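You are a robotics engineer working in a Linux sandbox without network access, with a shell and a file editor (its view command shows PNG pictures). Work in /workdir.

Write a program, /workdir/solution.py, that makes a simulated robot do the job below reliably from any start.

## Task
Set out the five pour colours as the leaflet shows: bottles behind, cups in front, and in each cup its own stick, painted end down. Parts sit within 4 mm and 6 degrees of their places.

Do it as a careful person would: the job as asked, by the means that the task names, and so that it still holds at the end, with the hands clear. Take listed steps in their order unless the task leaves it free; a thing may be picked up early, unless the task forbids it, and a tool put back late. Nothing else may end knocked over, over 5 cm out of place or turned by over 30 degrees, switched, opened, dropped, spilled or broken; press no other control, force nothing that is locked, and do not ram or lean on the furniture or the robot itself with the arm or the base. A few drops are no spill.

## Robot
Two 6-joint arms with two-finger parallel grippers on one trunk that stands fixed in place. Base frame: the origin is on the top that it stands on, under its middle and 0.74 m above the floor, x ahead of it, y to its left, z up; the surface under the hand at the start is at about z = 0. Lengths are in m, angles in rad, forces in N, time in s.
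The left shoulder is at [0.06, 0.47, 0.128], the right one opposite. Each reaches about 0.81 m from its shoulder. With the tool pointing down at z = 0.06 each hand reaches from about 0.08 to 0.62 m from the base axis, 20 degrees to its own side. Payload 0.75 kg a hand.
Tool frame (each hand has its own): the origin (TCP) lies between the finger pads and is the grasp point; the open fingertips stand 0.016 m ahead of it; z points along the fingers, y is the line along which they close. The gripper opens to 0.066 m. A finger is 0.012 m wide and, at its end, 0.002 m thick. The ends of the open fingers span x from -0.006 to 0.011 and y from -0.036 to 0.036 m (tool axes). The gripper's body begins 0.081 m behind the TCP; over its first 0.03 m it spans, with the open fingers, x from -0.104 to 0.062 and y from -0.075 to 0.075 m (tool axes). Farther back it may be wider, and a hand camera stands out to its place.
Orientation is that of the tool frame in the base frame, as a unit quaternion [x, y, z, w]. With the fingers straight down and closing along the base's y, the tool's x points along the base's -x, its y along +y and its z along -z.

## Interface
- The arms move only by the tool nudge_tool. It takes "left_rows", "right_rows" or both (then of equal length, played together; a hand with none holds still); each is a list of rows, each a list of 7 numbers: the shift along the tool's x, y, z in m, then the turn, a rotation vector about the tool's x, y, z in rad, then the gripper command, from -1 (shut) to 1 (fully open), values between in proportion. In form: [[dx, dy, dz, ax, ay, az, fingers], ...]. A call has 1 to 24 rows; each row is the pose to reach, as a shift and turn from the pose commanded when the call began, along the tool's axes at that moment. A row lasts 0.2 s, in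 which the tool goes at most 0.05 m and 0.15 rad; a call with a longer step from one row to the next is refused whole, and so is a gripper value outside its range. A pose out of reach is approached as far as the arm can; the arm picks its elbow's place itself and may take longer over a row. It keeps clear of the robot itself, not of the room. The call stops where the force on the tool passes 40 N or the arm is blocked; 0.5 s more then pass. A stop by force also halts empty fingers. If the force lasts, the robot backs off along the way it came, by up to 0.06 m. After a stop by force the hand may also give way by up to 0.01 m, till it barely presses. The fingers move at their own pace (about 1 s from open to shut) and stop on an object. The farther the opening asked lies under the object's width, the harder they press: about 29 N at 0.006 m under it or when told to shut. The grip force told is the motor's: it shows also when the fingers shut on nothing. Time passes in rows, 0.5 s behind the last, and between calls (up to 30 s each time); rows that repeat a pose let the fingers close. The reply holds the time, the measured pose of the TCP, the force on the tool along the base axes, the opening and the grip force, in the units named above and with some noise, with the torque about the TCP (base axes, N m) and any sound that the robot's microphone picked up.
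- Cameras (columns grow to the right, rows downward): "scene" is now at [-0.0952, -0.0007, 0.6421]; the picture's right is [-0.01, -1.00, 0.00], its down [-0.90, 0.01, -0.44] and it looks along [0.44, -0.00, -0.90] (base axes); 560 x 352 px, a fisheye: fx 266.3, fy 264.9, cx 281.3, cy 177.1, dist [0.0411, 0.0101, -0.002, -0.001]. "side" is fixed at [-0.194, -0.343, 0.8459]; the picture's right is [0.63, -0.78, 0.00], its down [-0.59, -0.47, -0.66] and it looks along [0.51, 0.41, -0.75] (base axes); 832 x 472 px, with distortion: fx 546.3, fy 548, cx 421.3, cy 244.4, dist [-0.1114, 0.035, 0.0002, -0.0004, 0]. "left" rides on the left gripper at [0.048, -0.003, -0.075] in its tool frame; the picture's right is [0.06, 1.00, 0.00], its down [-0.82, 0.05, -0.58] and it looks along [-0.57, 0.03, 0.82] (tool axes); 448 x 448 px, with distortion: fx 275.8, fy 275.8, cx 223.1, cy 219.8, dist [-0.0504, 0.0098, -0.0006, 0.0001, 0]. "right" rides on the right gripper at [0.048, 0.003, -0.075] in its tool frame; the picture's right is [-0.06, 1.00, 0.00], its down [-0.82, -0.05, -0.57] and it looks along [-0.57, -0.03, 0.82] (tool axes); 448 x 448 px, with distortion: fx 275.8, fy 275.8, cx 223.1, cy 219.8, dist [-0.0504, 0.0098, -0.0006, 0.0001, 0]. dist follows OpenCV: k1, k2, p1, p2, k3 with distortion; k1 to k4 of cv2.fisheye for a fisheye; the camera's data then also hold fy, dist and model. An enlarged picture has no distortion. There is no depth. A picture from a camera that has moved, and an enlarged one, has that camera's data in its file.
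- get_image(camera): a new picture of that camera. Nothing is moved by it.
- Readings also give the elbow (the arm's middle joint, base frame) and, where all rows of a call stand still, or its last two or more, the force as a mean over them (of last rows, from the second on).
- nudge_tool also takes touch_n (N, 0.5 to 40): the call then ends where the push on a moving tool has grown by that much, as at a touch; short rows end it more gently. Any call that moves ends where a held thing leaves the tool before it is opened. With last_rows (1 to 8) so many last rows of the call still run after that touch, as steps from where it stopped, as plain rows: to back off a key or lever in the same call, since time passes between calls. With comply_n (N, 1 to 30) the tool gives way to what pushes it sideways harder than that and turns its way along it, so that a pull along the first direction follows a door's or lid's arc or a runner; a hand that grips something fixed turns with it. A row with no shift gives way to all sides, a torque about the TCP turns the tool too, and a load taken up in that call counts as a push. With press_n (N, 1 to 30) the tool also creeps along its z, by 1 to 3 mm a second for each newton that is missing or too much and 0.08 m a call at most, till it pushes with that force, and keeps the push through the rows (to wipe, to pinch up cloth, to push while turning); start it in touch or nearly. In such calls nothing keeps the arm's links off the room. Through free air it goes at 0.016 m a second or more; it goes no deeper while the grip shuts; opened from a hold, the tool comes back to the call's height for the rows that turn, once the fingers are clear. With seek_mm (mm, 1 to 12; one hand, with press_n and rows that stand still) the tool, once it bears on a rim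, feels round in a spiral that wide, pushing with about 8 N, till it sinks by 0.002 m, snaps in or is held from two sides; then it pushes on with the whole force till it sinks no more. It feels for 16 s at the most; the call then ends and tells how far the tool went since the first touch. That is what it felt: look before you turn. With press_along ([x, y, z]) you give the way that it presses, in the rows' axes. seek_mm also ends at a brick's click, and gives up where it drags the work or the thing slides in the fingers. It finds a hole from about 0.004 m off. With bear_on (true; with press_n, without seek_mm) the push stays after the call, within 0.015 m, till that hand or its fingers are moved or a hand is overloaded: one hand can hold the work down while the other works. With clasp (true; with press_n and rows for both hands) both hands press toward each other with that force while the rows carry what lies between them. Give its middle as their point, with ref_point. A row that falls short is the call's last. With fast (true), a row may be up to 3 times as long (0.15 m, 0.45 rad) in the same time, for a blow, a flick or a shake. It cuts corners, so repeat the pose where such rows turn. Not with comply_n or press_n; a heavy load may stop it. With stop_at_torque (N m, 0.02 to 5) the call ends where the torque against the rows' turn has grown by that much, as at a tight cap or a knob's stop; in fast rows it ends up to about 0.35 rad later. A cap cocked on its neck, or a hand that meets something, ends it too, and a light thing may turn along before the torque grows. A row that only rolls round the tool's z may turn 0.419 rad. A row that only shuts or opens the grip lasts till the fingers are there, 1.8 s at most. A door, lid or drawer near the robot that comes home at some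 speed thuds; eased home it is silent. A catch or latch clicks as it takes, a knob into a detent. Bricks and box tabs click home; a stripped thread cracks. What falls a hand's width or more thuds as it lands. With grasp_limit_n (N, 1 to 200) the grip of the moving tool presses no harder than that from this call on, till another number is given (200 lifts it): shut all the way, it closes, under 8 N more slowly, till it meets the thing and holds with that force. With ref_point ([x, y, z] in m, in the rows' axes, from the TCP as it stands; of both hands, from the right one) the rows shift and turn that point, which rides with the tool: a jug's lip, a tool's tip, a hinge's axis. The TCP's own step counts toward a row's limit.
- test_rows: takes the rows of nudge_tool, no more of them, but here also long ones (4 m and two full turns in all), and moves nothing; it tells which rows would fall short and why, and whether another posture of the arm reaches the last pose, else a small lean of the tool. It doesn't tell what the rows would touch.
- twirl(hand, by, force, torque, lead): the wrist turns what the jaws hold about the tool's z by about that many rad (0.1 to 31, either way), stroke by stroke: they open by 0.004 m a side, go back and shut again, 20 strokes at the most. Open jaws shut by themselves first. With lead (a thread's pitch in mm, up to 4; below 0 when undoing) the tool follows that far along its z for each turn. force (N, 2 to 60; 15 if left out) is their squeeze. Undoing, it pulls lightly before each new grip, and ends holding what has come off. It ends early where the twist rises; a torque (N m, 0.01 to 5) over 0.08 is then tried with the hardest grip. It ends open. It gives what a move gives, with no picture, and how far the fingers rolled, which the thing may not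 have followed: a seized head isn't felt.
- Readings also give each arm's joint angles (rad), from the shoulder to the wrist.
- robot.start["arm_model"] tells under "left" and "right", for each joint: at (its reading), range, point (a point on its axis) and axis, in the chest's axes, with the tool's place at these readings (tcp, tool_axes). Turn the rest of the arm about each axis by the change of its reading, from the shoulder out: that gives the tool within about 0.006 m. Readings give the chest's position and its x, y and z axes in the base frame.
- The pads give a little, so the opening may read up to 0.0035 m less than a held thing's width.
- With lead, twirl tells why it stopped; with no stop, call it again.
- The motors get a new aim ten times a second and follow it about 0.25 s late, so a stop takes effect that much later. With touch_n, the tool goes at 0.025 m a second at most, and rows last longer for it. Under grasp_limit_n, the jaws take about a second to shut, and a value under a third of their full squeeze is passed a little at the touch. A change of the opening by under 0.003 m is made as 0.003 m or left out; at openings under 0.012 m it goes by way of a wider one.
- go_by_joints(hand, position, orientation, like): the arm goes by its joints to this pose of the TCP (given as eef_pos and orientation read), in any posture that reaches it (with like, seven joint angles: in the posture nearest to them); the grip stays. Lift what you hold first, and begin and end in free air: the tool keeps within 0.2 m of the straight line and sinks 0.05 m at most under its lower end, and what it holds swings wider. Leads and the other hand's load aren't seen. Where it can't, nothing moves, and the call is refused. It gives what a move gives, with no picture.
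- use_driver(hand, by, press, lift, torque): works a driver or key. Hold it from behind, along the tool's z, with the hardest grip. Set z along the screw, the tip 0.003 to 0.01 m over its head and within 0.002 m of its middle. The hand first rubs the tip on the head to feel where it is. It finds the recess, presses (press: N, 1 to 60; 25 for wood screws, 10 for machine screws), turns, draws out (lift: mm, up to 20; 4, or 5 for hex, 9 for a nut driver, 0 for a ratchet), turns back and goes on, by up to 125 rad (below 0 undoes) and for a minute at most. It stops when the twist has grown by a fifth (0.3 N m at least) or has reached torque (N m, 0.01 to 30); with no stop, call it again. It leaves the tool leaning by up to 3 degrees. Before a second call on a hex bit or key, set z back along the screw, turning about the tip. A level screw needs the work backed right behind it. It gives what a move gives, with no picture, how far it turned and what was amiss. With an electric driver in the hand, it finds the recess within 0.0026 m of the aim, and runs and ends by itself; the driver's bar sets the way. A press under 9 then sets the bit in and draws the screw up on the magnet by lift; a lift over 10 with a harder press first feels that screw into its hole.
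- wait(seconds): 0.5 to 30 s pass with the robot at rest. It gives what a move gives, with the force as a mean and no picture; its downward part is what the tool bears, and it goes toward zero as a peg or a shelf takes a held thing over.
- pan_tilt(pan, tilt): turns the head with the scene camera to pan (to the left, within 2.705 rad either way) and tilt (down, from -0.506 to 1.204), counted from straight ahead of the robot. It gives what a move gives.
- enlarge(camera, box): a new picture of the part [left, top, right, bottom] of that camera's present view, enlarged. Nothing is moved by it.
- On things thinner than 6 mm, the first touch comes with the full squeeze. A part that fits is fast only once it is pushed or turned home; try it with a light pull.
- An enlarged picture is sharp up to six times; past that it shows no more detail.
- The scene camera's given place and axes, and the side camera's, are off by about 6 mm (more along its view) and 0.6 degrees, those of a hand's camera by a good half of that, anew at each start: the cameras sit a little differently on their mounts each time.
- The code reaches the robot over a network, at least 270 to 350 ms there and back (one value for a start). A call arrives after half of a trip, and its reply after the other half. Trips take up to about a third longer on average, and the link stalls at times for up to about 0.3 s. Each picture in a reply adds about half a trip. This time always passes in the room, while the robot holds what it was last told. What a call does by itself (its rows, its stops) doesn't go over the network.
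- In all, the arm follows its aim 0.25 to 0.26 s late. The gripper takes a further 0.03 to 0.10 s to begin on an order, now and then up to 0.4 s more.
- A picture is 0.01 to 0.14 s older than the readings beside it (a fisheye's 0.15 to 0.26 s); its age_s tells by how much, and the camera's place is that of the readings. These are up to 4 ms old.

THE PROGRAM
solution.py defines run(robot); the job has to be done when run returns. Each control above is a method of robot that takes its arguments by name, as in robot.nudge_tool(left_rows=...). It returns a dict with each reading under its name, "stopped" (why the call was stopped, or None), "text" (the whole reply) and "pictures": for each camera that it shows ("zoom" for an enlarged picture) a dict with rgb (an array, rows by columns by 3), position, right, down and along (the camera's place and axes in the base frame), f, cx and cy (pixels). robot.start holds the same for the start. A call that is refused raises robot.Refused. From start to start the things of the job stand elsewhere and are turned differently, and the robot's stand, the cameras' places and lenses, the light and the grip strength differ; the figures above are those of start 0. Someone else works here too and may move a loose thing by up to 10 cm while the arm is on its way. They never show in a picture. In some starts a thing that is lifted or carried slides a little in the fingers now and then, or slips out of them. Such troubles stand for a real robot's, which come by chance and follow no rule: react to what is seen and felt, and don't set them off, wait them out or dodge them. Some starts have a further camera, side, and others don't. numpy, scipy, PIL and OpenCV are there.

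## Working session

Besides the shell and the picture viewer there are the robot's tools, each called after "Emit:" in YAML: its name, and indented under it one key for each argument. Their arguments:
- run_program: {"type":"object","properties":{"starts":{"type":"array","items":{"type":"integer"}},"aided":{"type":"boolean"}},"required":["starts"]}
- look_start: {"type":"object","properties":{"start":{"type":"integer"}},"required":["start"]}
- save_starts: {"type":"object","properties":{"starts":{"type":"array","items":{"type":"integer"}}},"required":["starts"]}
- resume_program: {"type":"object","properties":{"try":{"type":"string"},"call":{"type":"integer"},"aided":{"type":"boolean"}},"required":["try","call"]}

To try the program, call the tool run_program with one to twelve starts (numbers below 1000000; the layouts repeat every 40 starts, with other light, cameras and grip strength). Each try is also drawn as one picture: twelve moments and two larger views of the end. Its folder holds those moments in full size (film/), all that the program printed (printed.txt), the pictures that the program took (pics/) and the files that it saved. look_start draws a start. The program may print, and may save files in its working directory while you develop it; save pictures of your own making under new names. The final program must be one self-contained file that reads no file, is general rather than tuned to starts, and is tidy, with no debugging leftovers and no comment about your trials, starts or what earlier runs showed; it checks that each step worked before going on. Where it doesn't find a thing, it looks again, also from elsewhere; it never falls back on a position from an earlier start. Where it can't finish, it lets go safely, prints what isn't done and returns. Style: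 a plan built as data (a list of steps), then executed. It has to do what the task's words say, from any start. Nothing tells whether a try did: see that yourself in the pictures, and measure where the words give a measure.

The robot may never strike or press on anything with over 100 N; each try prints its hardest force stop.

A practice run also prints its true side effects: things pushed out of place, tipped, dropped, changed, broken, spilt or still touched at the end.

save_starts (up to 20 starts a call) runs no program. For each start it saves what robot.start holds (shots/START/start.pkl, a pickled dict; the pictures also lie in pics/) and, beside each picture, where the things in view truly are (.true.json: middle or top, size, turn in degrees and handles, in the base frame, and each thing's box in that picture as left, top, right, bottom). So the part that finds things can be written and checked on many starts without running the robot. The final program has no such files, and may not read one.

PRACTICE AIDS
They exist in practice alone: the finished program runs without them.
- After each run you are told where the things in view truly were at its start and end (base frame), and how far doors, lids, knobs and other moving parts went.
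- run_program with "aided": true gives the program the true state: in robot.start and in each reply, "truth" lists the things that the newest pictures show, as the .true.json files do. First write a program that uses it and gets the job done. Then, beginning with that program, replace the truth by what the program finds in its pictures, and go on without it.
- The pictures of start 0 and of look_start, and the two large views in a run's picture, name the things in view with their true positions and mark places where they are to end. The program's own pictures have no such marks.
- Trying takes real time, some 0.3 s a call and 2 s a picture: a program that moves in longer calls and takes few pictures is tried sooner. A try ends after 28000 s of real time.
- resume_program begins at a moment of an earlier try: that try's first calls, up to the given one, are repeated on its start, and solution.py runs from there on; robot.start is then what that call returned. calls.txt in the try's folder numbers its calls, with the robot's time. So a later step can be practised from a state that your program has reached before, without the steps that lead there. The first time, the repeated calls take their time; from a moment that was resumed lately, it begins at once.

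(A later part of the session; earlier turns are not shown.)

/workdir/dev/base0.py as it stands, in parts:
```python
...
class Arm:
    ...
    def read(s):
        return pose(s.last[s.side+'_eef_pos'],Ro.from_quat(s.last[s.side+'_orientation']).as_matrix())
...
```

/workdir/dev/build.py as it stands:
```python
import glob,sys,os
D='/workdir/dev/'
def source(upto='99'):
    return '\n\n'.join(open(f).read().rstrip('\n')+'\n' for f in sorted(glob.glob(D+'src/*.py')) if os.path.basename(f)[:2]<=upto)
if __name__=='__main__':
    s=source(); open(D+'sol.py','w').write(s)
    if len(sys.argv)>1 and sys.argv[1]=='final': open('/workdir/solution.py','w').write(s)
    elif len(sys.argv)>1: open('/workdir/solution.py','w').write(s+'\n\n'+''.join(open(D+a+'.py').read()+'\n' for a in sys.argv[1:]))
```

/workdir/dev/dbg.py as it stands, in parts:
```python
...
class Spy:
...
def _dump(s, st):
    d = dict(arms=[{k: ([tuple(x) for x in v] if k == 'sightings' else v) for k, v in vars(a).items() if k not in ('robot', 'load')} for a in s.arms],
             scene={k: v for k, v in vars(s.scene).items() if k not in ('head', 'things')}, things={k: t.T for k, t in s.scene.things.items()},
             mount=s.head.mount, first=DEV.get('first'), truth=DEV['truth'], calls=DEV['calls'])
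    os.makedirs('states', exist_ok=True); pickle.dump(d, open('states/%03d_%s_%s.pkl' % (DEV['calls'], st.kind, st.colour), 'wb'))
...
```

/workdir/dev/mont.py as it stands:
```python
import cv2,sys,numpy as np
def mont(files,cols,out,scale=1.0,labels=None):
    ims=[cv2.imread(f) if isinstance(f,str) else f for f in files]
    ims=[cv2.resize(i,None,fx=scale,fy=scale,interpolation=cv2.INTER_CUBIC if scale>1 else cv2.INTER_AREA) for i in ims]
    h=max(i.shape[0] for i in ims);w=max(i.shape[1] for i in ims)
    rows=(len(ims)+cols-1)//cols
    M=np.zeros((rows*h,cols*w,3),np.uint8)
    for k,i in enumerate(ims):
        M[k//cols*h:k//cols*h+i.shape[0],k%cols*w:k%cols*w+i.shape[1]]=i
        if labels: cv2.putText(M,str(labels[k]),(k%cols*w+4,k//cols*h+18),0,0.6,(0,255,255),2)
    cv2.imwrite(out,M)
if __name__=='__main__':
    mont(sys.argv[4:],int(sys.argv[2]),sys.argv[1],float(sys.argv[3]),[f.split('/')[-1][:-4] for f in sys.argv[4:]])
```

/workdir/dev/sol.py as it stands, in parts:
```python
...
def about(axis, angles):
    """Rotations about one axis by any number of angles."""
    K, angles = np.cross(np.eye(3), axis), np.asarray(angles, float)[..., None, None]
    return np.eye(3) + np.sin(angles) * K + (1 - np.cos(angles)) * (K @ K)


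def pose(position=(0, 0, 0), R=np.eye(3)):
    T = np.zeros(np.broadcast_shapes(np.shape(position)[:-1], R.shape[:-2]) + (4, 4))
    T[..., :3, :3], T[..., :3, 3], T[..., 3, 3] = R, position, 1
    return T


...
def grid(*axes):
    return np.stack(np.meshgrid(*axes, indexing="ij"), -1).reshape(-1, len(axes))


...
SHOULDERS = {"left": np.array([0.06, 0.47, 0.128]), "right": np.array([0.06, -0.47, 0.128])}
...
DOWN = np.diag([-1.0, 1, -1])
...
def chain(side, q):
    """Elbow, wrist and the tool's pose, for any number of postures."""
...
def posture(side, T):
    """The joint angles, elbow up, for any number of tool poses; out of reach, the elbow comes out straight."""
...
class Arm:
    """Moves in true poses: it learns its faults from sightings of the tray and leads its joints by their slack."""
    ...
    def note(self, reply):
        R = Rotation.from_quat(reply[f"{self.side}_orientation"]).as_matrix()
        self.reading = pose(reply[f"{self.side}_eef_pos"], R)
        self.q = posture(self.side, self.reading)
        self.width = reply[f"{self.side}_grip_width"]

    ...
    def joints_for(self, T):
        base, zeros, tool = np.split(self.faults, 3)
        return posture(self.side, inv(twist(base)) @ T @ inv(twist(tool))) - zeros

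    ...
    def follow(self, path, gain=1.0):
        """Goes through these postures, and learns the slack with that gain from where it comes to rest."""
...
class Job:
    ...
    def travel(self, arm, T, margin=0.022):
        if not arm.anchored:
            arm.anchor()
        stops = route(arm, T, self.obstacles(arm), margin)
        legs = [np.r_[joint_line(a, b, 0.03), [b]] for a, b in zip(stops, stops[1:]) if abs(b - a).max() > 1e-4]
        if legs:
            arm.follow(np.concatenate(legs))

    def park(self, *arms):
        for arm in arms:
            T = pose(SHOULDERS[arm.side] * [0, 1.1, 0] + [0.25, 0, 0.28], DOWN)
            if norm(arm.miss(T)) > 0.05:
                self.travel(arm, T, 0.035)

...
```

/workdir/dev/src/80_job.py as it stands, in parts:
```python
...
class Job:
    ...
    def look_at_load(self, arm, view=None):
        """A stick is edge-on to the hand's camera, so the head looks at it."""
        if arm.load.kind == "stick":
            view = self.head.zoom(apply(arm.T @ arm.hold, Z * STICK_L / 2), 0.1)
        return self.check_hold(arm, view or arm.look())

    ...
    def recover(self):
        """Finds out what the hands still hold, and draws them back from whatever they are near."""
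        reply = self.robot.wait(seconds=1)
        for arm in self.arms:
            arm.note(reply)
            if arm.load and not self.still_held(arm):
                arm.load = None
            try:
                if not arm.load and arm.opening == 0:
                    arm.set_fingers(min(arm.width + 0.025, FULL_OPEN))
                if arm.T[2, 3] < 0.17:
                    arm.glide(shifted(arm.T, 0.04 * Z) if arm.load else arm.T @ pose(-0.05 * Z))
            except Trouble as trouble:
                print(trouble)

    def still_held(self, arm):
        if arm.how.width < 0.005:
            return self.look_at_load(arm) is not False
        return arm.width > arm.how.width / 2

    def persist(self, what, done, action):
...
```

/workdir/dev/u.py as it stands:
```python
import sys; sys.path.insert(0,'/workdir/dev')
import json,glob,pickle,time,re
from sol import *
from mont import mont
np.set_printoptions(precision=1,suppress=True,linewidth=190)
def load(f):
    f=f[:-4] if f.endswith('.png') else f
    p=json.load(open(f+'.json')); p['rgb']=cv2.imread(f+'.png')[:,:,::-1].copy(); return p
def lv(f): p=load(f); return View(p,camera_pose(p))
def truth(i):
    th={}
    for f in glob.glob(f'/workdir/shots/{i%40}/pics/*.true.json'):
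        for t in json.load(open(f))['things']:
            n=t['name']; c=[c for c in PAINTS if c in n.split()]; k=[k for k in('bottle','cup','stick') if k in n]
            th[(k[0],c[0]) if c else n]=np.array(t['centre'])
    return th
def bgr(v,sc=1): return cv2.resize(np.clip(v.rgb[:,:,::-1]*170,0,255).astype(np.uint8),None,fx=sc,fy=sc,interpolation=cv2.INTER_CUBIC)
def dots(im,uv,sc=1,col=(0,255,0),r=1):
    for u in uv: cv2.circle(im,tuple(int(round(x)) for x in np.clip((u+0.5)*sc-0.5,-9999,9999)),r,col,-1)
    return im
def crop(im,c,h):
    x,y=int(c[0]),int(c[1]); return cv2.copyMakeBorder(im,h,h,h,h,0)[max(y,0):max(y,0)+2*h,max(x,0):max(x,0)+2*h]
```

```bash
cd /workdir/dev; sed -i "s/if k not in ('robot', 'load')/if k not in ('robot', 'load', 'how')/" dbg.py; grep -h fingers /workdir/runs/014_start{1,7,8,13}/log.txt | awk '{printf "%s %s %s | ", $3,$4,$5; if(NR%10==0)print ""}'; echo; sed -n '/STEP/,$p' /workdir/runs/014_start1/log.txt | cut -c1-160 | head -30
```

```text
left 0.0 6.2 | left 26.0 0.0 | left 0.0 25.5 | left 66.0 0.1 | right 0.0 6.0 | right 26.0 0.1 | right 0.0 0.1 | right 65.4 0.1 | left 30.7 16.0 | left 47.7 0.0 | 
left 0.0 0.1 | left 25.9 0.1 | left 0.2 0.1 | left 66.0 0.0 | right 0.0 3.1 | right 25.9 0.1 | right 0.2 0.0 | right 65.8 0.1 | right 31.0 16.2 | right 47.8 0.1 | 
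left 0.4 0.0 | left 25.6 0.0 | left 0.0 16.6 | left 65.9 0.0 | right 0.0 26.0 | right 25.9 0.0 | right 0.7 0.1 | right 65.5 0.0 | right 31.0 16.2 | right 47.9 0.1 | 
left 0.3 0.0 | left 26.3 0.0 | left 0.0 25.5 | left 65.7 0.1 | right 0.0 0.2 | right 26.0 0.0 | right 0.0 22.4 | right 66.0 0.1 | right 30.9 14.7 | right 48.0 0.1 | 

71/170s STEP Step(kind='bottle', colour='violet', column=2) real 105
72/170s  PICK left the violet bottle tilt 30 cost 0.6 [ 346.6 -125.8    0. ] err [-0.1  0.3 -0. ] tilt 0.0/0
75/182s    travel left [339.  -96.8 124.1] miss [ 2.5  0.5  3.6 -5.3 -4.6  8.3]
77/186s       settle l [-0.4  0.6 -1.5  1.   3.4 -0.9] F [-2.8  5.6  0.2] w 56.7
79/186s    fit bottle_violet 92 0.65 moved [-0.4  0.4  0.9 -9.4 -4.6  0. ] err [-1.7  2.2  0.8] tilt 0.6/0
80/191s       enter l [-0.8  0.3 -0.3 -1.6 -1.8 -0.8] F [-5.3 10.9 -0.7] w 56.7
81/193s    fingers left 30.7 16.0 [-4.9 10.3 -0.4]
82/195s       glide l [  0.7  -0.4  11.4 -13.5  -6.5   6.8] F [-1.6  4.5 -3.4] w 30.7
83/197s       glide l [ -1.9  -0.4   5.5 -12.7  -2.  -10.8] F [  5.8 -10.5  -2.5] w 30.7
84/197s    fit bottle_violet 72 0.69 moved [-0.1 -0.  -0.2 -4.5  0.1 -0. ] err [-1.1  0.4 -0.5] tilt 0.6/1
84/197s    fit bottle_violet 70 0.67 moved [ -0.1  -0.1   1.1 -21.6  -2.3  -0.1] err [-1.1  0.3 -0.6] tilt 0.6/1
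84/197s    hold True [ 0.7 -0.1  1.8  0.8  5.6 -0.5]
84/197s  PLACE left the violet bottle [342.2 148.9  12. ]
86/206s    travel left [344.3 146.8 137.1] miss [ 0.3 -0.7 -4.9  4.3  0.8 -2.8]
87/206s    fit bottle_violet 62 0.49 moved [-0.4  0.6  0.9  4.4  3.7 -0. ] err [-0.3  1.2 -1.9] tilt 0.1/0
87/206s    fit bottle_violet 61 0.47 moved [-0.   0.2  0.1 -5.6 -4.4 -0. ] err [-0.3  1.2 -2. ] tilt 0.2/0
87/206s    hold True [ 0.1  0.2  0.8 -0.8  5.7  0.5]
87/206s    fit tray_outline 204 0.88 moved [ 0.1 -0.7 -0.9 -8.6 -2.2  2.9] 
87/206s    learn left True [ 0.2 -0.5  0.3  2.2  1.1  0.6] [4, 0, 3, -4, -2, 5, 5, 5, -7, -40, -39, 33, 1, 0, -1, 1, 1, 0]
88/210s       settle l [-0.  -0.3  1.4 -6.5  2.2  4.2] F [-0.1 -0.5  2.3] w 30.7
89/210s    fit bottle_violet 47 0.39 moved [ 0.1  0.3  0.4 -5.2 -7.7 -0.1] err [-0.5  0.6 -0.1] tilt 0.5/0
89/210s    fit bottle_violet 53 0.43 moved [-0.1  0.5  0.4  0.3 -2.8 -0.1] err [-0.5  0.7 -0.1] tilt 0.6/0
89/210s    hold True [ 0.1  0.2 -0.3 -2.2  1.1  1.3]
89/210s    fit tray_outline 172 0.74 moved [ 0.4 -0.3  0.1 -1.4 -1.8 -0.9] 
89/210s    learn left True [-0.2  0.2 -0.2  0.7  0.8  0.3] [4, 0, 2, -4, -2, 4, 5, 5, -6, -40, -38, 33, 1, 0, -1, 1, 1, 0]
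90/213s       enter l [-0.1  0.2  0.8  2.3 -6.7 -4.4] F [ 0.1 -1.   2.7] w 30.7
91/215s       glide l [-0.3  0.6  1.1  3.5  0.1 -4.7] F [-1.1  1.   3.8] w 30.7
92/217s    fingers left 47.7 0.0 [0.6 0.  1.2]
93/220s       glide l [-0.1 -0.9 -0.6  3.  -1.2 -2.4] F [ 3.  -4.6 -2. ] w 47.7
94/220s    fit bottle_violet 69 0.61 moved [-0.2 -0.2 -0.9  1.4  7.5  0. ] err [-1.3  0.7 -0.9] tilt 0.4/0
```

```bash
cd /workdir/dev; rm shut.txt; python3 - <<'E'
def sub(f,a,b,n=1):
    s=open(f).read(); assert s.count(a)>=1,(f,a); open(f,'w').write(s.replace(a,b) if n==0 else s.replace(a,b,n))
f='src/80_job.py'
sub(f,'''        reply = self.robot.wait(seconds=1)
        for arm in self.arms:
            arm.note(reply)
''','''        replies = [self.robot.wait(seconds=0.5) for _ in range(5)]
        for arm in self.arms:
            arm.note(replies[-1])
            arm.width = np.mean([reply[f"{arm.side}_grip_width"] for reply in replies])
''')
sub(f,'''        if arm.how.width < 0.005:
            return self.look_at_load(arm) is not False
        return arm.width > arm.how.width / 2
''','''        return arm.width > arm.how.width / 4 or (arm.load.kind == "stick" and self.look_at_load(arm))
''')
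E
python3 build.py dbg
```

```text
(no output)
```

Emit:
run_program:
  starts: [1,7,8,13,4,5]
  aided: true

```text
start 1: the program ran to its end; ended at 1450 s after 653 calls; force stops 0; side effects: none; picture: runs/015_start1/film.png
truly, at the start (base frame, m): sealed copper bottle middle [0.264, -0.217, 0.052], turned 6.0 degrees; copper class cup middle [0.437, 0.434, 0.035], turned -104.0 degrees; copper tipped stick middle [0.455, -0.083, 0.063], turned -90.0 degrees; sealed teal bottle middle [0.473, -0.218, 0.052], turned 146.0 degrees; teal class cup middle [0.389, 0.533, 0.035], turned -6.0 degrees; teal tipped stick middle [0.455, 0.037, 0.063], turned -90.0 degrees; sealed violet bottle middle [0.337, -0.125, 0.052], turned -88.0 degrees; violet class cup middle [0.448, 0.236, 0.035], turned 35.0 degrees; violet tipped stick middle [0.455, -0.123, 0.063], turned -90.0 degrees; sealed berry bottle middle [0.207, -0.165, 0.052], turned -105.0 degrees; berry class cup middle [0.247, 0.443, 0.035], turned 142.0 degrees; berry tipped stick middle [0.455, 0.002, 0.063], turned -90.0 degrees; sealed gold bottle middle [0.328, -0.184, 0.052], turned 168.0 degrees; gold class cup middle [0.258, 0.589, 0.035], turned -79.0 degrees; gold tipped stick middle [0.455, -0.043, 0.063], turned -90.0 degrees; colours leaflet middle [0.647, 0.106, 0.133], turned -85.0 degrees
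truly, at the end (base frame, m): sealed copper bottle middle [0.333, 0.31, 0.064], turned -14.0 degrees; copper class cup middle [0.261, 0.309, 0.047], turned -145.0 degrees; copper tipped stick middle [0.26, 0.323, 0.067], turned 1.0 degrees; sealed teal bottle middle [0.332, 0.229, 0.064], turned 146.0 degrees; teal class cup middle [0.261, 0.229, 0.047], turned -66.0 degrees; teal tipped stick middle [0.26, 0.245, 0.068], turned -179.0 degrees; sealed violet bottle middle [0.333, 0.15, 0.064], turned -58.0 degrees; violet class cup middle [0.261, 0.15, 0.047], turned 15.0 degrees; violet tipped stick middle [0.261, 0.165, 0.068], turned 0.0 degrees; sealed berry bottle middle [0.332, 0.07, 0.064], turned -56.0 degrees; berry class cup middle [0.26, 0.068, 0.047], turned 99.0 degrees; berry tipped stick middle [0.259, 0.081, 0.065], turned -177.0 degrees; sealed gold bottle middle [0.332, -0.009, 0.064], turned 178.0 degrees; gold class cup middle [0.261, -0.009, 0.047], turned -145.0 degrees; gold tipped stick middle [0.262, 0.006, 0.067], turned -5.0 degrees
berry bottle: the berry bottle does not go down
berry bottle: the berry bottle does not go down
berry bottle: the berry bottle does not go down
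gold cup: the gold cup does not go down
gold cup: the gold cup does not go down
calls 653 real 1093

start 7: the program ran to its end; ended at 2113 s after 1021 calls; force stops 0; side effects: none; picture: runs/015_start7/film.png
truly, at the start (base frame, m): sealed copper bottle middle [0.189, -0.217, 0.052], turned -92.0 degrees; copper class cup middle [0.501, 0.317, 0.035], turned -85.0 degrees; copper tipped stick middle [0.455, -0.183, 0.063], turned -90.0 degrees; sealed teal bottle middle [0.472, -0.308, 0.052], turned -96.0 degrees; teal class cup middle [0.508, 0.439, 0.035], turned 75.0 degrees; teal tipped stick middle [0.455, -0.063, 0.063], turned -90.0 degrees; sealed violet bottle middle [0.365, -0.216, 0.052], turned -57.0 degrees; violet class cup middle [0.454, 0.188, 0.035], turned 25.0 degrees; violet tipped stick middle [0.455, -0.223, 0.063], turned -90.0 degrees; sealed berry bottle middle [0.256, -0.255, 0.052], turned -80.0 degrees; berry class cup middle [0.192, 0.336, 0.035], turned 86.0 degrees; berry tipped stick middle [0.455, -0.098, 0.063], turned -90.0 degrees; sealed gold bottle middle [0.281, -0.359, 0.052], turned -53.0 degrees; gold class cup middle [0.397, 0.386, 0.035], turned 165.0 degrees; gold tipped stick middle [0.455, -0.143, 0.063], turned -90.0 degrees; kitchen roll middle [0.72, 0.6, 0.115], turned -70.0 degrees
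truly, at the end (base frame, m): sealed copper bottle middle [0.332, 0.21, 0.064], turned -22.0 degrees; copper class cup middle [0.26, 0.209, 0.047], turned -115.0 degrees; copper tipped stick middle [0.259, 0.224, 0.067], turned -179.0 degrees; sealed teal bottle middle [0.332, 0.129, 0.064], turned -88.0 degrees; teal class cup middle [0.26, 0.128, 0.047], turned 21.0 degrees; teal tipped stick middle [0.261, 0.141, 0.065], turned -3.0 degrees; sealed violet bottle middle [0.332, 0.051, 0.064], turned -37.0 degrees; violet class cup middle [0.26, 0.05, 0.047], turned 15.0 degrees; violet tipped stick middle [0.26, 0.065, 0.067], turned -2.0 degrees; sealed berry bottle middle [0.333, -0.03, 0.064], turned -30.0 degrees; berry class cup middle [0.261, -0.031, 0.047], turned 87.0 degrees; berry tipped stick middle [0.26, -0.016, 0.067], turned 3.0 degrees; sealed gold bottle middle [0.333, -0.11, 0.064], turned -33.0 degrees; gold class cup middle [0.261, -0.111, 0.047], turned 122.0 degrees; gold tipped stick middle [0.261, -0.097, 0.067], turned -175.0 degrees
berry bottle: the berry bottle does not go down
berry bottle: the berry bottle does not go down
gold bottle: the gold bottle does not go down
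berry cup: the berry cup does not go down
teal stick: the teal stick is not seen in the hand
teal stick: the teal stick is not seen in the hand
teal stick: the teal stick is not seen in the hand
teal stick: the teal stick is not seen in the hand
teal stick: the teal stick is not seen in the hand
teal stick: the teal stick is not seen in the hand
teal stick: the teal stick is not seen in the hand
teal stick: the teal stick is not seen in the hand
teal stick: the teal stick is not seen in the hand
Not done: the teal stick is not in its place.
calls 1021 real 1502

start 8: the program ran to its end; ended at 1398 s after 623 calls; force stops 0; side effects: none; picture: runs/015_start8/film.png
truly, at the start (base frame, m): sealed copper bottle middle [0.253, -0.334, 0.052], turned -139.0 degrees; copper class cup middle [0.425, 0.339, 0.035], turned 146.0 degrees; copper tipped stick middle [0.455, -0.183, 0.063], turned -90.0 degrees; sealed teal bottle middle [0.448, -0.335, 0.052], turned -145.0 degrees; teal class cup middle [0.38, 0.459, 0.035], turned -106.0 degrees; teal tipped stick middle [0.455, -0.063, 0.063], turned -90.0 degrees; sealed violet bottle middle [0.398, -0.148, 0.052], turned -81.0 degrees; violet class cup middle [0.445, 0.157, 0.035], turned 77.0 degrees; violet tipped stick middle [0.455, -0.223, 0.063], turned -90.0 degrees; sealed berry bottle middle [0.28, -0.201, 0.052], turned -68.0 degrees; berry class cup middle [0.167, 0.321, 0.035], turned 148.0 degrees; berry tipped stick middle [0.455, -0.098, 0.063], turned -90.0 degrees; sealed gold bottle middle [0.363, -0.249, 0.052], turned -146.0 degrees; gold class cup middle [0.322, 0.327, 0.035], turned -175.0 degrees; gold tipped stick middle [0.455, -0.143, 0.063], turned -90.0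 degrees; kitchen roll middle [0.72, 0.6, 0.115], turned -70.0 degrees
truly, at the end (base frame, m): sealed copper bottle middle [0.333, 0.21, 0.064], turned -139.0 degrees; copper class cup middle [0.261, 0.209, 0.047], turned 116.0 degrees; copper tipped stick middle [0.259, 0.225, 0.068], turned -175.0 degrees; sealed teal bottle middle [0.333, 0.13, 0.064], turned -135.0 degrees; teal class cup middle [0.26, 0.129, 0.047], turned -146.0 degrees; teal tipped stick middle [0.259, 0.145, 0.068], turned 4.0 degrees; sealed violet bottle middle [0.332, 0.051, 0.064], turned -40.0 degrees; violet class cup middle [0.261, 0.048, 0.047], turned 67.0 degrees; violet tipped stick middle [0.264, 0.063, 0.067], turned -3.0 degrees; sealed berry bottle middle [0.333, -0.03, 0.064], turned -58.0 degrees; berry class cup middle [0.261, -0.031, 0.047], turned 159.0 degrees; berry tipped stick middle [0.261, -0.016, 0.068], turned 2.0 degrees; sealed gold bottle middle [0.333, -0.109, 0.064], turned -126.0 degrees; gold class cup middle [0.261, -0.112, 0.047], turned 164.0 degrees; gold tipped stick middle [0.26, -0.096, 0.068], turned -176.0 degrees
violet bottle: the violet bottle does not go down
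berry bottle: the berry bottle does not go down
berry bottle: the berry bottle does not go down
gold cup: the gold cup does not go down
gold cup: the gold cup does not go down
gold cup: the gold cup does not go down
berry cup: the berry cup does not go down
calls 623 real 1073

start 13: the program ran to its end; ended at 1243 s after 553 calls; force stops 0; side effects: none; picture: runs/015_start13/film.png
truly, at the start (base frame, m): sealed copper bottle middle [0.164, -0.301, 0.052], turned 107.0 degrees; copper class cup middle [0.405, 0.379, 0.035], turned -103.0 degrees; copper tipped stick middle [0.455, -0.133, 0.063], turned -90.0 degrees; sealed teal bottle middle [0.574, -0.178, 0.052], turned 33.0 degrees; teal class cup middle [0.45, 0.48, 0.035], turned -174.0 degrees; teal tipped stick middle [0.455, -0.013, 0.063], turned -90.0 degrees; sealed violet bottle middle [0.397, -0.182, 0.052], turned -104.0 degrees; violet class cup middle [0.446, 0.215, 0.035], turned 45.0 degrees; violet tipped stick middle [0.455, -0.173, 0.063], turned -90.0 degrees; sealed berry bottle middle [0.213, -0.135, 0.052], turned -107.0 degrees; berry class cup middle [0.236, 0.388, 0.035], turned 132.0 degrees; berry tipped stick middle [0.455, -0.048, 0.063], turned -90.0 degrees; sealed gold bottle middle [0.419, -0.281, 0.052], turned -85.0 degrees; gold class cup middle [0.252, 0.537, 0.035], turned 173.0 degrees; gold tipped stick middle [0.455, -0.093, 0.063], turned -90.0 degrees; kitchen roll middle [0.72, 0.65, 0.115], turned -70.0 degrees
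truly, at the end (base frame, m): sealed copper bottle middle [0.333, 0.259, 0.064], turned 94.0 degrees; copper class cup middle [0.262, 0.26, 0.047], turned -143.0 degrees; copper tipped stick middle [0.261, 0.275, 0.068], turned 2.0 degrees; sealed teal bottle middle [0.333, 0.179, 0.064], turned 102.0 degrees; teal class cup middle [0.26, 0.178, 0.047], turned 139.0 degrees; teal tipped stick middle [0.258, 0.193, 0.067], turned -176.0 degrees; sealed violet bottle middle [0.332, 0.101, 0.064], turned -84.0 degrees; violet class cup middle [0.261, 0.098, 0.047], turned 24.0 degrees; violet tipped stick middle [0.259, 0.111, 0.066], turned 6.0 degrees; sealed berry bottle middle [0.333, 0.02, 0.064], turned -109.0 degrees; berry class cup middle [0.26, 0.02, 0.047], turned 101.0 degrees; berry tipped stick middle [0.26, 0.035, 0.068], turned 3.0 degrees; sealed gold bottle middle [0.333, -0.059, 0.064], turned -66.0 degrees; gold class cup middle [0.261, -0.061, 0.047], turned 110.0 degrees; gold tipped stick middle [0.26, -0.046, 0.067], turned -179.0 degrees
calls 553 real 969

start 4: the program ran to its end; ended at 1568 s after 759 calls; force stops 0; side effects: none; picture: runs/015_start4/film.png
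truly, at the start (base frame, m): sealed copper bottle middle [0.196, -0.141, 0.052], turned -99.0 degrees; copper class cup middle [0.393, 0.428, 0.035], turned -120.0 degrees; copper tipped stick middle [0.455, -0.083, 0.063], turned -90.0 degrees; sealed teal bottle middle [0.538, -0.159, 0.052], turned -119.0 degrees; teal class cup middle [0.413, 0.572, 0.035], turned -19.0 degrees; teal tipped stick middle [0.455, 0.037, 0.063], turned -90.0 degrees; sealed violet bottle middle [0.267, -0.206, 0.052], turned 139.0 degrees; violet class cup middle [0.495, 0.318, 0.035], turned -79.0 degrees; violet tipped stick middle [0.455, -0.123, 0.063], turned -90.0 degrees; sealed berry bottle middle [0.151, -0.047, 0.052], turned -71.0 degrees; berry class cup middle [0.255, 0.452, 0.035], turned 157.0 degrees; berry tipped stick middle [0.455, 0.002, 0.063], turned -90.0 degrees; sealed gold bottle middle [0.332, -0.272, 0.052], turned -67.0 degrees; gold class cup middle [0.276, 0.567, 0.035], turned -166.0 degrees; gold tipped stick middle [0.455, -0.043, 0.063], turned -90.0 degrees; kitchen roll middle [0.72, 0.7, 0.115], turned -70.0 degrees
truly, at the end (base frame, m): sealed copper bottle middle [0.333, 0.31, 0.064], turned -49.0 degrees; copper class cup middle [0.26, 0.309, 0.047], turned -160.0 degrees; copper tipped stick middle [0.259, 0.325, 0.068], turned -179.0 degrees; sealed teal bottle middle [0.333, 0.229, 0.064], turned -32.0 degrees; teal class cup middle [0.261, 0.229, 0.047], turned -89.0 degrees; teal tipped stick middle [0.26, 0.244, 0.068], turned -178.0 degrees; sealed violet bottle middle [0.333, 0.15, 0.064], turned 178.0 degrees; violet class cup middle [0.26, 0.148, 0.047], turned -109.0 degrees; violet tipped stick middle [0.261, 0.16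, 0.065], turned -1.0 degrees; sealed berry bottle middle [0.333, 0.069, 0.064], turned -41.0 degrees; berry class cup middle [0.26, 0.069, 0.047], turned 104.0 degrees; berry tipped stick middle [0.261, 0.081, 0.065], turned 173.0 degrees; sealed gold bottle middle [0.333, -0.009, 0.064], turned -47.0 degrees; gold class cup middle [0.26, -0.012, 0.047], turned 137.0 degrees; gold tipped stick middle [0.262, 0.003, 0.068], turned 0.0 degrees
violet bottle: the violet bottle does not go down
violet bottle: the violet bottle does not go down
gold bottle: the gold bottle does not go down
gold bottle: the gold bottle does not go down
gold bottle: the gold bottle does not go down
gold bottle: the gold bottle does not go down
gold cup: the gold cup is not where it was
teal stick: the teal stick is not seen in the hand
teal stick: the teal stick is not where it was
teal stick: no hand can get at the teal stick
teal stick: no hand can get at the teal stick
teal stick: no hand can get at the teal stick
teal stick: the teal stick is not where it was
Not done: the teal stick is not in its place.
calls 759 real 1156

start 5: the program ran to its end; ended at 1538 s after 737 calls; force stops 0; side effects: none; picture: runs/015_start5/film.png
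truly, at the start (base frame, m): sealed copper bottle middle [0.186, -0.197, 0.052], turned -33.0 degrees; copper class cup middle [0.422, 0.435, 0.035], turned -92.0 degrees; copper tipped stick middle [0.455, -0.083, 0.063], turned -90.0 degrees; sealed teal bottle middle [0.446, -0.244, 0.052], turned -36.0 degrees; teal class cup middle [0.399, 0.53, 0.035], turned -40.0 degrees; teal tipped stick middle [0.455, 0.037, 0.063], turned -90.0 degrees; sealed violet bottle middle [0.342, -0.101, 0.052], turned -47.0 degrees; violet class cup middle [0.442, 0.34, 0.035], turned 57.0 degrees; violet tipped stick middle [0.455, -0.123, 0.063], turned -90.0 degrees; sealed berry bottle middle [0.188, -0.135, 0.052], turned -64.0 degrees; berry class cup middle [0.255, 0.447, 0.035], turned 143.0 degrees; berry tipped stick middle [0.455, 0.002, 0.063], turned -90.0 degrees; sealed gold bottle middle [0.26, -0.198, 0.052], turned -45.0 degrees; gold class cup middle [0.307, 0.556, 0.035], turned -171.0 degrees; gold tipped stick middle [0.455, -0.043, 0.063], turned -90.0 degrees; kitchen roll middle [0.72, 0.7, 0.115], turned -70.0 degrees
truly, at the end (base frame, m): sealed copper bottle middle [0.333, 0.31, 0.064], turned -102.0 degrees; copper class cup middle [0.262, 0.309, 0.047], turned -60.0 degrees; copper tipped stick middle [0.261, 0.325, 0.068], turned -176.0 degrees; sealed teal bottle middle [0.333, 0.229, 0.064], turned -37.0 degrees; teal class cup middle [0.261, 0.228, 0.047], turned -60.0 degrees; teal tipped stick middle [0.26, 0.241, 0.065], turned 3.0 degrees; sealed violet bottle middle [0.332, 0.149, 0.064], turned -27.0 degrees; violet class cup middle [0.26, 0.149, 0.047], turned 48.0 degrees; violet tipped stick middle [0.259, 0.164, 0.068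], turned 3.0 degrees; sealed berry bottle middle [0.333, 0.071, 0.064], turned 36.0 degrees; berry class cup middle [0.26, 0.07, 0.047], turned 100.0 degrees; berry tipped stick middle [0.259, 0.082, 0.065], turned -175.0 degrees; sealed gold bottle middle [0.333, -0.009, 0.064], turned -15.0 degrees; gold class cup middle [0.26, -0.012, 0.047], turned 140.0 degrees; gold tipped stick middle [0.26, 0.003, 0.067], turned 5.0 degrees
gold bottle: the gold bottle does not go down
gold bottle: the gold bottle does not go down
copper bottle: the left arm stopped: stopped in row 6 (left hand): the held thing left the tool; the commanded pose is now the measured one
the left arm is at the end of its reach
copper bottle: no hand can get at the copper bottle
copper bottle: no hand can get at the copper bottle
copper bottle: no hand can get at the copper bottle
copper bottle: no hand can get at the copper bottle
copper bottle: no hand can get at the copper bottle
copper cup: the copper cup is not where it was
teal stick: the copper bottle is not where it was
berry stick: the berry stick does not go down
Not done: the teal stick is not in its place.
calls 737 real 1136
```

```bash
cd /workdir/dev; cd ../runs; for s in 1 7 8 4 5; do echo == $s; grep -B7 "TROUBLE.*go down" 015_start$s/log.txt | grep -E "settle|enter|glide|TROUBLE|learn" | cut -c1-125 | head -14; done
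```

```text
== 1
114/271s       settle r [ 0.2 -0.2  1.   4.7 -7.7  3.7] F [5.  8.8 1.6] w 31.0
115/271s    learn right True [ 0.1 -0.7  0.5 -0.   1.2 -1.9] [3, 2, 0, 3, -2, -1, -3, 1, -3, -12, -17, 2, 1, 0, -2, -7, -7, 0
116/275s       enter r [  0.6  -1.5 -10.5 -16.3   5.1  -2.1] F [1.4 0.8 2.2] w 31.0
116/275s TROUBLE the berry bottle does not go down
131/302s       settle r [-1.1  0.2  4.   1.6 -5.  -1.5] F [ 6.2 12.6  0.1] w 31.0
132/302s    learn right True [-0.1 -0.2  0.2  0.4  0.5 -1.7] [3, 2, 0, 3, -3, 0, -2, 1, -3, -13, -17, 3, 1, 0, -2, -7, -7, 0]
133/306s       enter r [ -0.4  -1.9 -12.4 -18.5  12.2  -0.5] F [1.3 3.8 1.8] w 31.0
133/306s TROUBLE the berry bottle does not go down
148/332s       settle r [ 0.1 -0.1  2.2  1.4 -0.5 -2.2] F [4.9 9.  1.4] w 31.0
149/332s    learn right True [-0.1  0.   0.1  0.1  0.4 -0.7] [3, 2, 0, 2, -3, 0, -2, 1, -3, -12, -17, 4, 1, 0, -2, -7, -7, 0]
150/336s       enter r [  0.9  -1.1 -12.5 -20.6   5.5  -2.7] F [0.8 1.  2.5] w 31.0
150/336s TROUBLE the berry bottle does not go down
312/704s       settle l [ 0.2 -0.1  2.1 -1.5  0.5 -1. ] F [ 1.4 -2.3  0.9] w 48.7
313/704s    learn left False [ 0.  0.  0. -0. -0.  0.] [4, 1, 1, -4, -2, 4, 4, 4, -8, -40, -38, 32, 1, 0, -1, 1, -1, 0]
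== 7
103/237s    learn right True [ 0.1  0.1 -0.  -0.3 -0.6 -1.1] [5, 1, 1, 3, 1, -4, -5, 0, -1, 12, 22, 14, 1, 0, -2, 4, 5, 0]
104/241s       enter r [-0.  -0.  -4.8 -3.5  3.8 -0.1] F [2.9 4.  1.5] w 31.0
105/243s       glide r [ -0.3   0.2  -8.6 -14.5   6.9  -0.6] F [1.  0.4 2. ] w 31.0
105/243s TROUBLE the berry bottle does not go down
114/257s       settle r [ 0.1 -0.7 -1.4  2.   5.4 -0.7] F [2.5 4.9 0.9] w 31.0
115/257s    learn right True [ 0.1 -0.1  0.2  0.1  0.8  0.3] [5, 1, 1, 3, 1, -5, -6, 0, -1, 13, 22, 13, 1, 0, -1, 3, 4, 0]
116/261s       enter r [-0.6  1.5 -5.8 -9.1  3.5 -0.5] F [-1.8 -0.2  5.1] w 31.0
116/261s TROUBLE the berry bottle does not go down
199/436s       settle r [ 0.3  0.3  5.4  5.7 -4.  -1.9] F [ 3.3  4.8 -0.1] w 31.0
200/436s    learn right True [-0.   0.1 -0.2  0.4 -0.7  0.6] [4, 1, 1, 2, 4, -5, -5, -2, -2, 12, 22, 12, 1, 0, -1, 3, 4, 0]
201/439s       enter r [-0.3  0.  -5.2 -2.4  4.4  1.3] F [-2.5 -0.8  4.7] w 31.0
201/439s TROUBLE the gold bottle does not go down
290/636s    learn left False [ 0.  0.  0. -0. -0. -0.] [-3, 2, -1, 2, 5, -8, -6, -3, -5, 26, -7, 28, 1, 0, 0, 1, -1, 0]
291/640s       enter l [ 1.1  0.1 -3.8  0.6  1.9 -4.4] F [ 1.  -2.2  2.9] w 49.9
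== 8
76/190s       settle r [-0.4  0.1 -5.9 -5.1 -2.1 -0.5] F [ 5.1 12.   1.5] w 31.0
77/190s    learn right True [-0.2 -0.2 -0.1 -1.1 -1.3 -0.5] [6, 3, 1, 1, -1, -6, -7, 3, -2, 15, 12, 20, 1, 0, 0, 3, 0, 0]
78/194s       enter r [-0.7 -0.2 -6.6 -4.6  1.6  1. ] F [ 5.8 11.4  4.3] w 31.0
78/194s TROUBLE the violet bottle does not go down
113/262s    learn right True [-0.2  0.1 -0.1  0.4 -1.2  0.7] [6, 3, 0, 1, 0, -5, -6, 2, -3, 14, 12, 19, 1, 0, -1, 4, 0, 0]
114/266s       enter r [ 0.7  0.4 -1.3  0.7  3.1 -0.1] F [3.8 6.  0.9] w 31.0
115/268s       glide r [  0.4  -0.7  -8.  -11.2   7.8  -6.8] F [0.5 1.7 2.2] w 31.0
115/268s TROUBLE the berry bottle does not go down
126/288s       settle r [-0.6 -0.  -2.2 -3.5 -1.1 -2.7] F [4.1 5.4 1.2] w 31.0
127/288s    learn right True [-0.2 -0.2 -0.  -0.3 -0.3 -0.7] [7, 3, 0, 1, -1, -5, -7, 2, -2, 14, 12, 20, 1, 0, -1, 4, 0, 0]
128/292s       enter r [  0.5   0.5  -6.3 -10.2   9.6   3.3] F [0.9 0.9 3.7] w 31.0
128/292s TROUBLE the berry bottle does not go down
284/646s       settle l [-0.6  1.1 -1.3  2.2 -0.1  2. ] F [  2.6 -10.1   0.7] w 50.0
285/646s    learn left False [ 0.  0.  0.  0. -0.  0.] [1, 4, 1, -2, 4, 1, 1, -5, -1, -27, -38, 60, 1, 0, -1, 0, -5, 0]
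== 4
85/202s    learn right True [-0.2 -0.1 -0.2 -0.1 -0.4  0.5] [-5, -1, 2, 4, 1, -14, -6, 0, -3, 51, -46, -22, 0, 0, -1, 0, 1, 0
86/206s       enter r [-0.5  0.3  0.7 -0.9  1.6 -1.4] F [0.9 2.3 1.8] w 29.4
87/208s       glide r [-0.2 -0.2 -7.6 -8.8  5.7 -5.6] F [0.8 1.1 1.8] w 29.4
87/208s TROUBLE the violet bottle does not go down
99/228s    learn right True [ 0.1 -0.2 -0.1 -1.   0.   0.8] [-5, -1, 2, 4, 2, -15, -6, 1, -4, 50, -45, -22, 1, 0, -1, 0, 1, 0
100/232s       enter r [-0.2 -0.4 -2.3 -3.1  1.4 -0.9] F [-0.7 -0.8  1.7] w 29.4
101/233s       glide r [-0.6 -1.2 -9.5 -8.6  5.2  2.3] F [2.5 7.9 0.5] w 29.4
101/233s TROUBLE the violet bottle does not go down
215/485s    learn right True [-0.2 -0.1  0.   0.3 -0.3 -1.2] [-5, -1, 1, 2, 2, -15, -6, -1, -4, 50, -46, -21, 0, 0, -1, 0, 0,
216/488s       enter r [ 0.2  0.6 -3.1 -3.2  3.4 -2.1] F [4.1 7.5 1.2] w 30.9
217/491s       glide r [ -0.5  -0.2  -7.8 -12.2   7.3   7.6] F [1.3 3.8 1.6] w 30.9
217/491s TROUBLE the gold bottle does not go down
227/507s       settle r [-0.7  0.3  0.1 -3.6  0.1 -0.3] F [ 7.  11.1  0.3] w 30.9
228/507s    learn right True [-0.   0.1 -0.2  0.7  0.   0.1] [-5, -1, 1, 2, 0, -15, -7, -1, -3, 51, -46, -21, 1, 0, -1, 0, 0,
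== 5
187/426s    learn right True [ 0.1  0.3  0.1  1.2 -0.6  1.1] [-10, 11, 0, -2, -2, -5, 1, 4, -2, 17, -55, -8, 1, 0, -2, -6, -1
188/430s       enter r [  0.7   0.   -4.6 -12.4   5.1   0.2] F [2.4 3.1 2.5] w 30.9
189/432s       glide r [  0.4  -0.3  -7.  -12.4   5.    5.4] F [0.3 1.3 2.2] w 30.9
189/432s TROUBLE the gold bottle does not go down
199/448s       settle r [ 0.3  0.6  0.6  1.8 -1.8 -3.3] F [ 6.9 10.9 -0.3] w 30.9
200/448s    learn right True [-0.   0.2 -0.  -0.  -1.3  0.1] [-10, 11, -1, -3, -3, -5, 1, 3, -2, 17, -54, -7, 1, 0, -2, -6, -
201/452s       enter r [  0.1  -0.7 -11.6 -20.9  13.7   2.3] F [2.3 4.7 1.9] w 30.9
201/452s TROUBLE the gold bottle does not go down
641/1357s       settle l [ 0.1  0.3 -1.   2.5 -0.2 -2.9] F [ 5.4 -4.5  2.1] w 0.9
643/1357s    learn left False [ 0.  0.  0. -0.  0. -0.] [9, 13, 0, -1, -8, 2, 5, 10, -2, -17, 63, 34, 1, 0, -1, 3, 2, 0]
644/1362s       enter l [ 0.  -0.4 -5.2 10.7  6.2  3.2] F [ 0.3 -0.1  3. ] w 0.9
644/1362s TROUBLE the berry stick does not go down
```

```bash
cd /workdir/runs; sed -n 108,117p 015_start1/calls.txt | cut -c1-260; ls 012_start2 013_start9; cd ../dev; python3 - <<'E'
from u import *
for d in ['012_start2','013_start9']:
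    D=pickle.load(open(f'/workdir/runs/{d}/follow.pkl','rb')); print(d,len(D))
    for e in D[:32]:
        if e['tag']!='wait': print(e['side'][0],e['tag'],'q',np.round(e['q'][1:3],2).tolist(),'moved',((e['q']-e['q0'])*1e3).round().astype(int),'last',((e['path'][-1]-e['path'][-3])*1e3).round().astype(int),'seen',((e['aim']-e['q'])*1e3).round().astype(int))
    break
E
```

```text
108 258.1 s get_image
109 261.0 s nudge_tool
110 263.3 s nudge_tool
111 265.5 s nudge_tool
112 265.9 s get_image
113 268.8 s nudge_tool
114 271.0 s nudge_tool
115 271.4 s get_image
116 275.0 s nudge_tool
117 276.4 s wait
012_start2:
calls.txt
film
film.png
follow.pkl
log.txt
pics
printed.txt
solution.py

013_start9:
calls.txt
film
film.png
follow.pkl
log.txt
pics
printed.txt
solution.py
012_start2 100
l travel q [-0.13, 1.77] moved [-567  -63   37    3   12  -10] last [-51  -6   4   0   1   0] seen [  0 -23   2   1  -2   4]
l settle q [-0.13, 1.81] moved [  2   3  43  -2 -44   4] last [  3   3  16   3 -18   3] seen [ 3 -4  1  2 -5  6]
l settle q [-0.13, 1.82] moved [ 6 -4  6  0 -8 12] last [  3   3  16   3 -18   3] seen [-2  0 -5  4  1 -3]
l settle q [-0.13, 1.81] moved [ -8   3  -8   4   6 -11] last [  3   3  16   3 -18   3] seen [ 0  0 -3  1  0 -2]Traceback (most recent call last):
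  File "<stdin>", line 5, in <module>
IndexError: index -3 is out of bounds for axis 0 with size 2
```

```bash
cd /workdir/dev; cat > exp2.py <<'E'
def run(robot):
    robot=Spy(robot); job=Job(robot); D=[]; rng=np.random.default_rng(1)
    _fo=Arm.follow
    def follow(s,path,gain=1):
        q0=s.q; _fo(s,path,0)
        D.append(dict(side=s.side,q0=q0,path=np.array(path),aim=posture(s.side,s.command),q=s.q,tag=DEV.get('tag')))
    Arm.follow=follow
    job.park(*job.arms)
    for arm in job.arms:
        sg=1 if arm.side=='left' else -1
        for (x,y,t,s) in [(0.33,0.4,0,0),(0.33,0.2,0,0),(0.33,0.05,0.1,0),(0.33,-0.05,0.35,0),(0.33,-0.12,0.6,0),(0.26,-0.14,0.8,0),(0.2,0.1,0.3,.6),(0.4,0.2,0.4,-.9),(0.25,0.55,0,0)]:
            y*=sg; yaw=np.arctan2(y-.47*sg,x-.06)
            T=pose([x,y,0.21],about(Z,yaw+s)@about(Y,-t)@DOWN); DEV['tag']='travel'
            try: job.travel(arm,T)
            except Trouble: continue
            q=arm.joints_for(T)
            for k in range(7):
                if k%2==0: d=rng.choice([-1,1],6)*[.015,.04,.04,.02,.02,.02]
                else: d=-d
                DEV['tag']='move'
                arm.follow([q-d,q-d,*np.linspace(q-d,q+d*(.5 if k%2 else 0),5)[1:]])
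        job.park(arm)
    pickle.dump(D,open('follow.pkl','wb'))
E
python3 build.py dbg exp2
```

```text
(no output)
```

Emit:
run_program:
  starts: [1,8]

```text
start 1: the program ran to its end; ended at 415 s after 160 calls; force stops 0; side effects: none; picture: runs/016_start1/film.png
truly, at the start (base frame, m): sealed copper bottle middle [0.264, -0.217, 0.052], turned 6.0 degrees; copper class cup middle [0.437, 0.434, 0.035], turned -104.0 degrees; copper tipped stick middle [0.455, -0.083, 0.063], turned -90.0 degrees; sealed teal bottle middle [0.473, -0.218, 0.052], turned 146.0 degrees; teal class cup middle [0.389, 0.533, 0.035], turned -6.0 degrees; teal tipped stick middle [0.455, 0.037, 0.063], turned -90.0 degrees; sealed violet bottle middle [0.337, -0.125, 0.052], turned -88.0 degrees; violet class cup middle [0.448, 0.236, 0.035], turned 35.0 degrees; violet tipped stick middle [0.455, -0.123, 0.063], turned -90.0 degrees; sealed berry bottle middle [0.207, -0.165, 0.052], turned -105.0 degrees; berry class cup middle [0.247, 0.443, 0.035], turned 142.0 degrees; berry tipped stick middle [0.455, 0.002, 0.063], turned -90.0 degrees; sealed gold bottle middle [0.328, -0.184, 0.052], turned 168.0 degrees; gold class cup middle [0.258, 0.589, 0.035], turned -79.0 degrees; gold tipped stick middle [0.455, -0.043, 0.063], turned -90.0 degrees; colours leaflet middle [0.647, 0.106, 0.133], turned -85.0 degrees
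truly, at the end (base frame, m): sealed copper bottle middle [0.264, -0.217, 0.052], turned 6.0 degrees; copper class cup middle [0.437, 0.434, 0.035], turned -104.0 degrees; copper tipped stick middle [0.455, -0.083, 0.063], turned -90.0 degrees; sealed teal bottle middle [0.473, -0.218, 0.052], turned 146.0 degrees; teal class cup middle [0.389, 0.533, 0.035], turned -6.0 degrees; teal tipped stick middle [0.455, 0.037, 0.063], turned -90.0 degrees; sealed violet bottle middle [0.337, -0.125, 0.052], turned -88.0 degrees; violet class cup middle [0.448, 0.236, 0.035], turned 35.0 degrees; violet tipped stick middle [0.455, -0.123, 0.063], turned -90.0 degrees; sealed berry bottle middle [0.207, -0.165, 0.052], turned -105.0 degrees; berry class cup middle [0.247, 0.443, 0.035], turned 142.0 degrees; berry tipped stick middle [0.455, 0.002, 0.063], turned -90.0 degrees; sealed gold bottle middle [0.328, -0.184, 0.052], turned 168.0 degrees; gold class cup middle [0.258, 0.589, 0.035], turned -79.0 degrees; gold tipped stick middle [0.455, -0.043, 0.063], turned -90.0 degrees

start 8: the program ran to its end; ended at 421 s after 158 calls; force stops 0; side effects: none; picture: runs/016_start8/film.png
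truly, at the start (base frame, m): sealed copper bottle middle [0.253, -0.334, 0.052], turned -139.0 degrees; copper class cup middle [0.425, 0.339, 0.035], turned 146.0 degrees; copper tipped stick middle [0.455, -0.183, 0.063], turned -90.0 degrees; sealed teal bottle middle [0.448, -0.335, 0.052], turned -145.0 degrees; teal class cup middle [0.38, 0.459, 0.035], turned -106.0 degrees; teal tipped stick middle [0.455, -0.063, 0.063], turned -90.0 degrees; sealed violet bottle middle [0.398, -0.148, 0.052], turned -81.0 degrees; violet class cup middle [0.445, 0.157, 0.035], turned 77.0 degrees; violet tipped stick middle [0.455, -0.223, 0.063], turned -90.0 degrees; sealed berry bottle middle [0.28, -0.201, 0.052], turned -68.0 degrees; berry class cup middle [0.167, 0.321, 0.035], turned 148.0 degrees; berry tipped stick middle [0.455, -0.098, 0.063], turned -90.0 degrees; sealed gold bottle middle [0.363, -0.249, 0.052], turned -146.0 degrees; gold class cup middle [0.322, 0.327, 0.035], turned -175.0 degrees; gold tipped stick middle [0.455, -0.143, 0.063], turned -90.0 degrees; kitchen roll middle [0.72, 0.6, 0.115], turned -70.0 degrees
truly, at the end (base frame, m): sealed copper bottle middle [0.253, -0.334, 0.052], turned -139.0 degrees; copper class cup middle [0.425, 0.339, 0.035], turned 146.0 degrees; copper tipped stick middle [0.455, -0.183, 0.063], turned -90.0 degrees; sealed teal bottle middle [0.448, -0.335, 0.052], turned -145.0 degrees; teal class cup middle [0.38, 0.459, 0.035], turned -106.0 degrees; teal tipped stick middle [0.455, -0.063, 0.063], turned -90.0 degrees; sealed violet bottle middle [0.398, -0.148, 0.052], turned -81.0 degrees; violet class cup middle [0.445, 0.157, 0.035], turned 77.0 degrees; violet tipped stick middle [0.455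, -0.223, 0.063], turned -90.0 degrees; sealed berry bottle middle [0.28, -0.201, 0.052], turned -68.0 degrees; berry class cup middle [0.167, 0.321, 0.035], turned 148.0 degrees; berry tipped stick middle [0.455, -0.098, 0.063], turned -90.0 degrees; sealed gold bottle middle [0.363, -0.249, 0.052], turned -146.0 degrees; gold class cup middle [0.322, 0.327, 0.035], turned -175.0 degrees; gold tipped stick middle [0.455, -0.143, 0.063], turned -90.0 degrees
```

```bash
cd /workdir/dev; cat > sl.py <<'E'
from u import *
import matplotlib; matplotlib.use('Agg'); import matplotlib.pyplot as P
fig,ax=P.subplots(4,6,figsize=(17,9))
r=0
for d in ['016_start1','016_start8']:
    D=pickle.load(open(f'/workdir/runs/{d}/follow.pkl','rb'))
    for side in('left','right'):
        E=[e for e in D if e['side']==side and len(e['path'])>2]
        q=np.array([e['q'] for e in E]); seen=np.array([e['aim']-e['q'] for e in E])*1e3; way=np.sign([e['path'][-1]-e['path'][-3] for e in E]); mv=np.array([e['tag']=='move' for e in E])
        el,wr,T=chain(side,q); S=SHOULDERS[side]; h=lambda p:np.hypot(*(p-S)[:,:2].T); g=(wr+T[:,:3,3])/2
        for j in range(6):
            x=[h(g),h(wr)*.5+h(g)*.5,h(g)-h(el),h(g)-h(wr),h(g)-h(wr),h(g)][j]
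            for m,mk in((mv,'o'),(~mv,'x')): ax[r,j].scatter(x[m],seen[m,j],c=np.where(way[m,j]>0,'r','b'),s=12,marker=mk)
            ax[r,j].grid()
        r+=1
P.tight_layout(); P.savefig('m.png',dpi=80)
E
python3 sl.py
```

```text
Traceback (most recent call last):
  File "/workdir/dev/sl.py", line 2, in <module>
    import matplotlib; matplotlib.use('Agg'); import matplotlib.pyplot as P
    ^^^^^^^^^^^^^^^^^
ModuleNotFoundError: No module named 'matplotlib'
```

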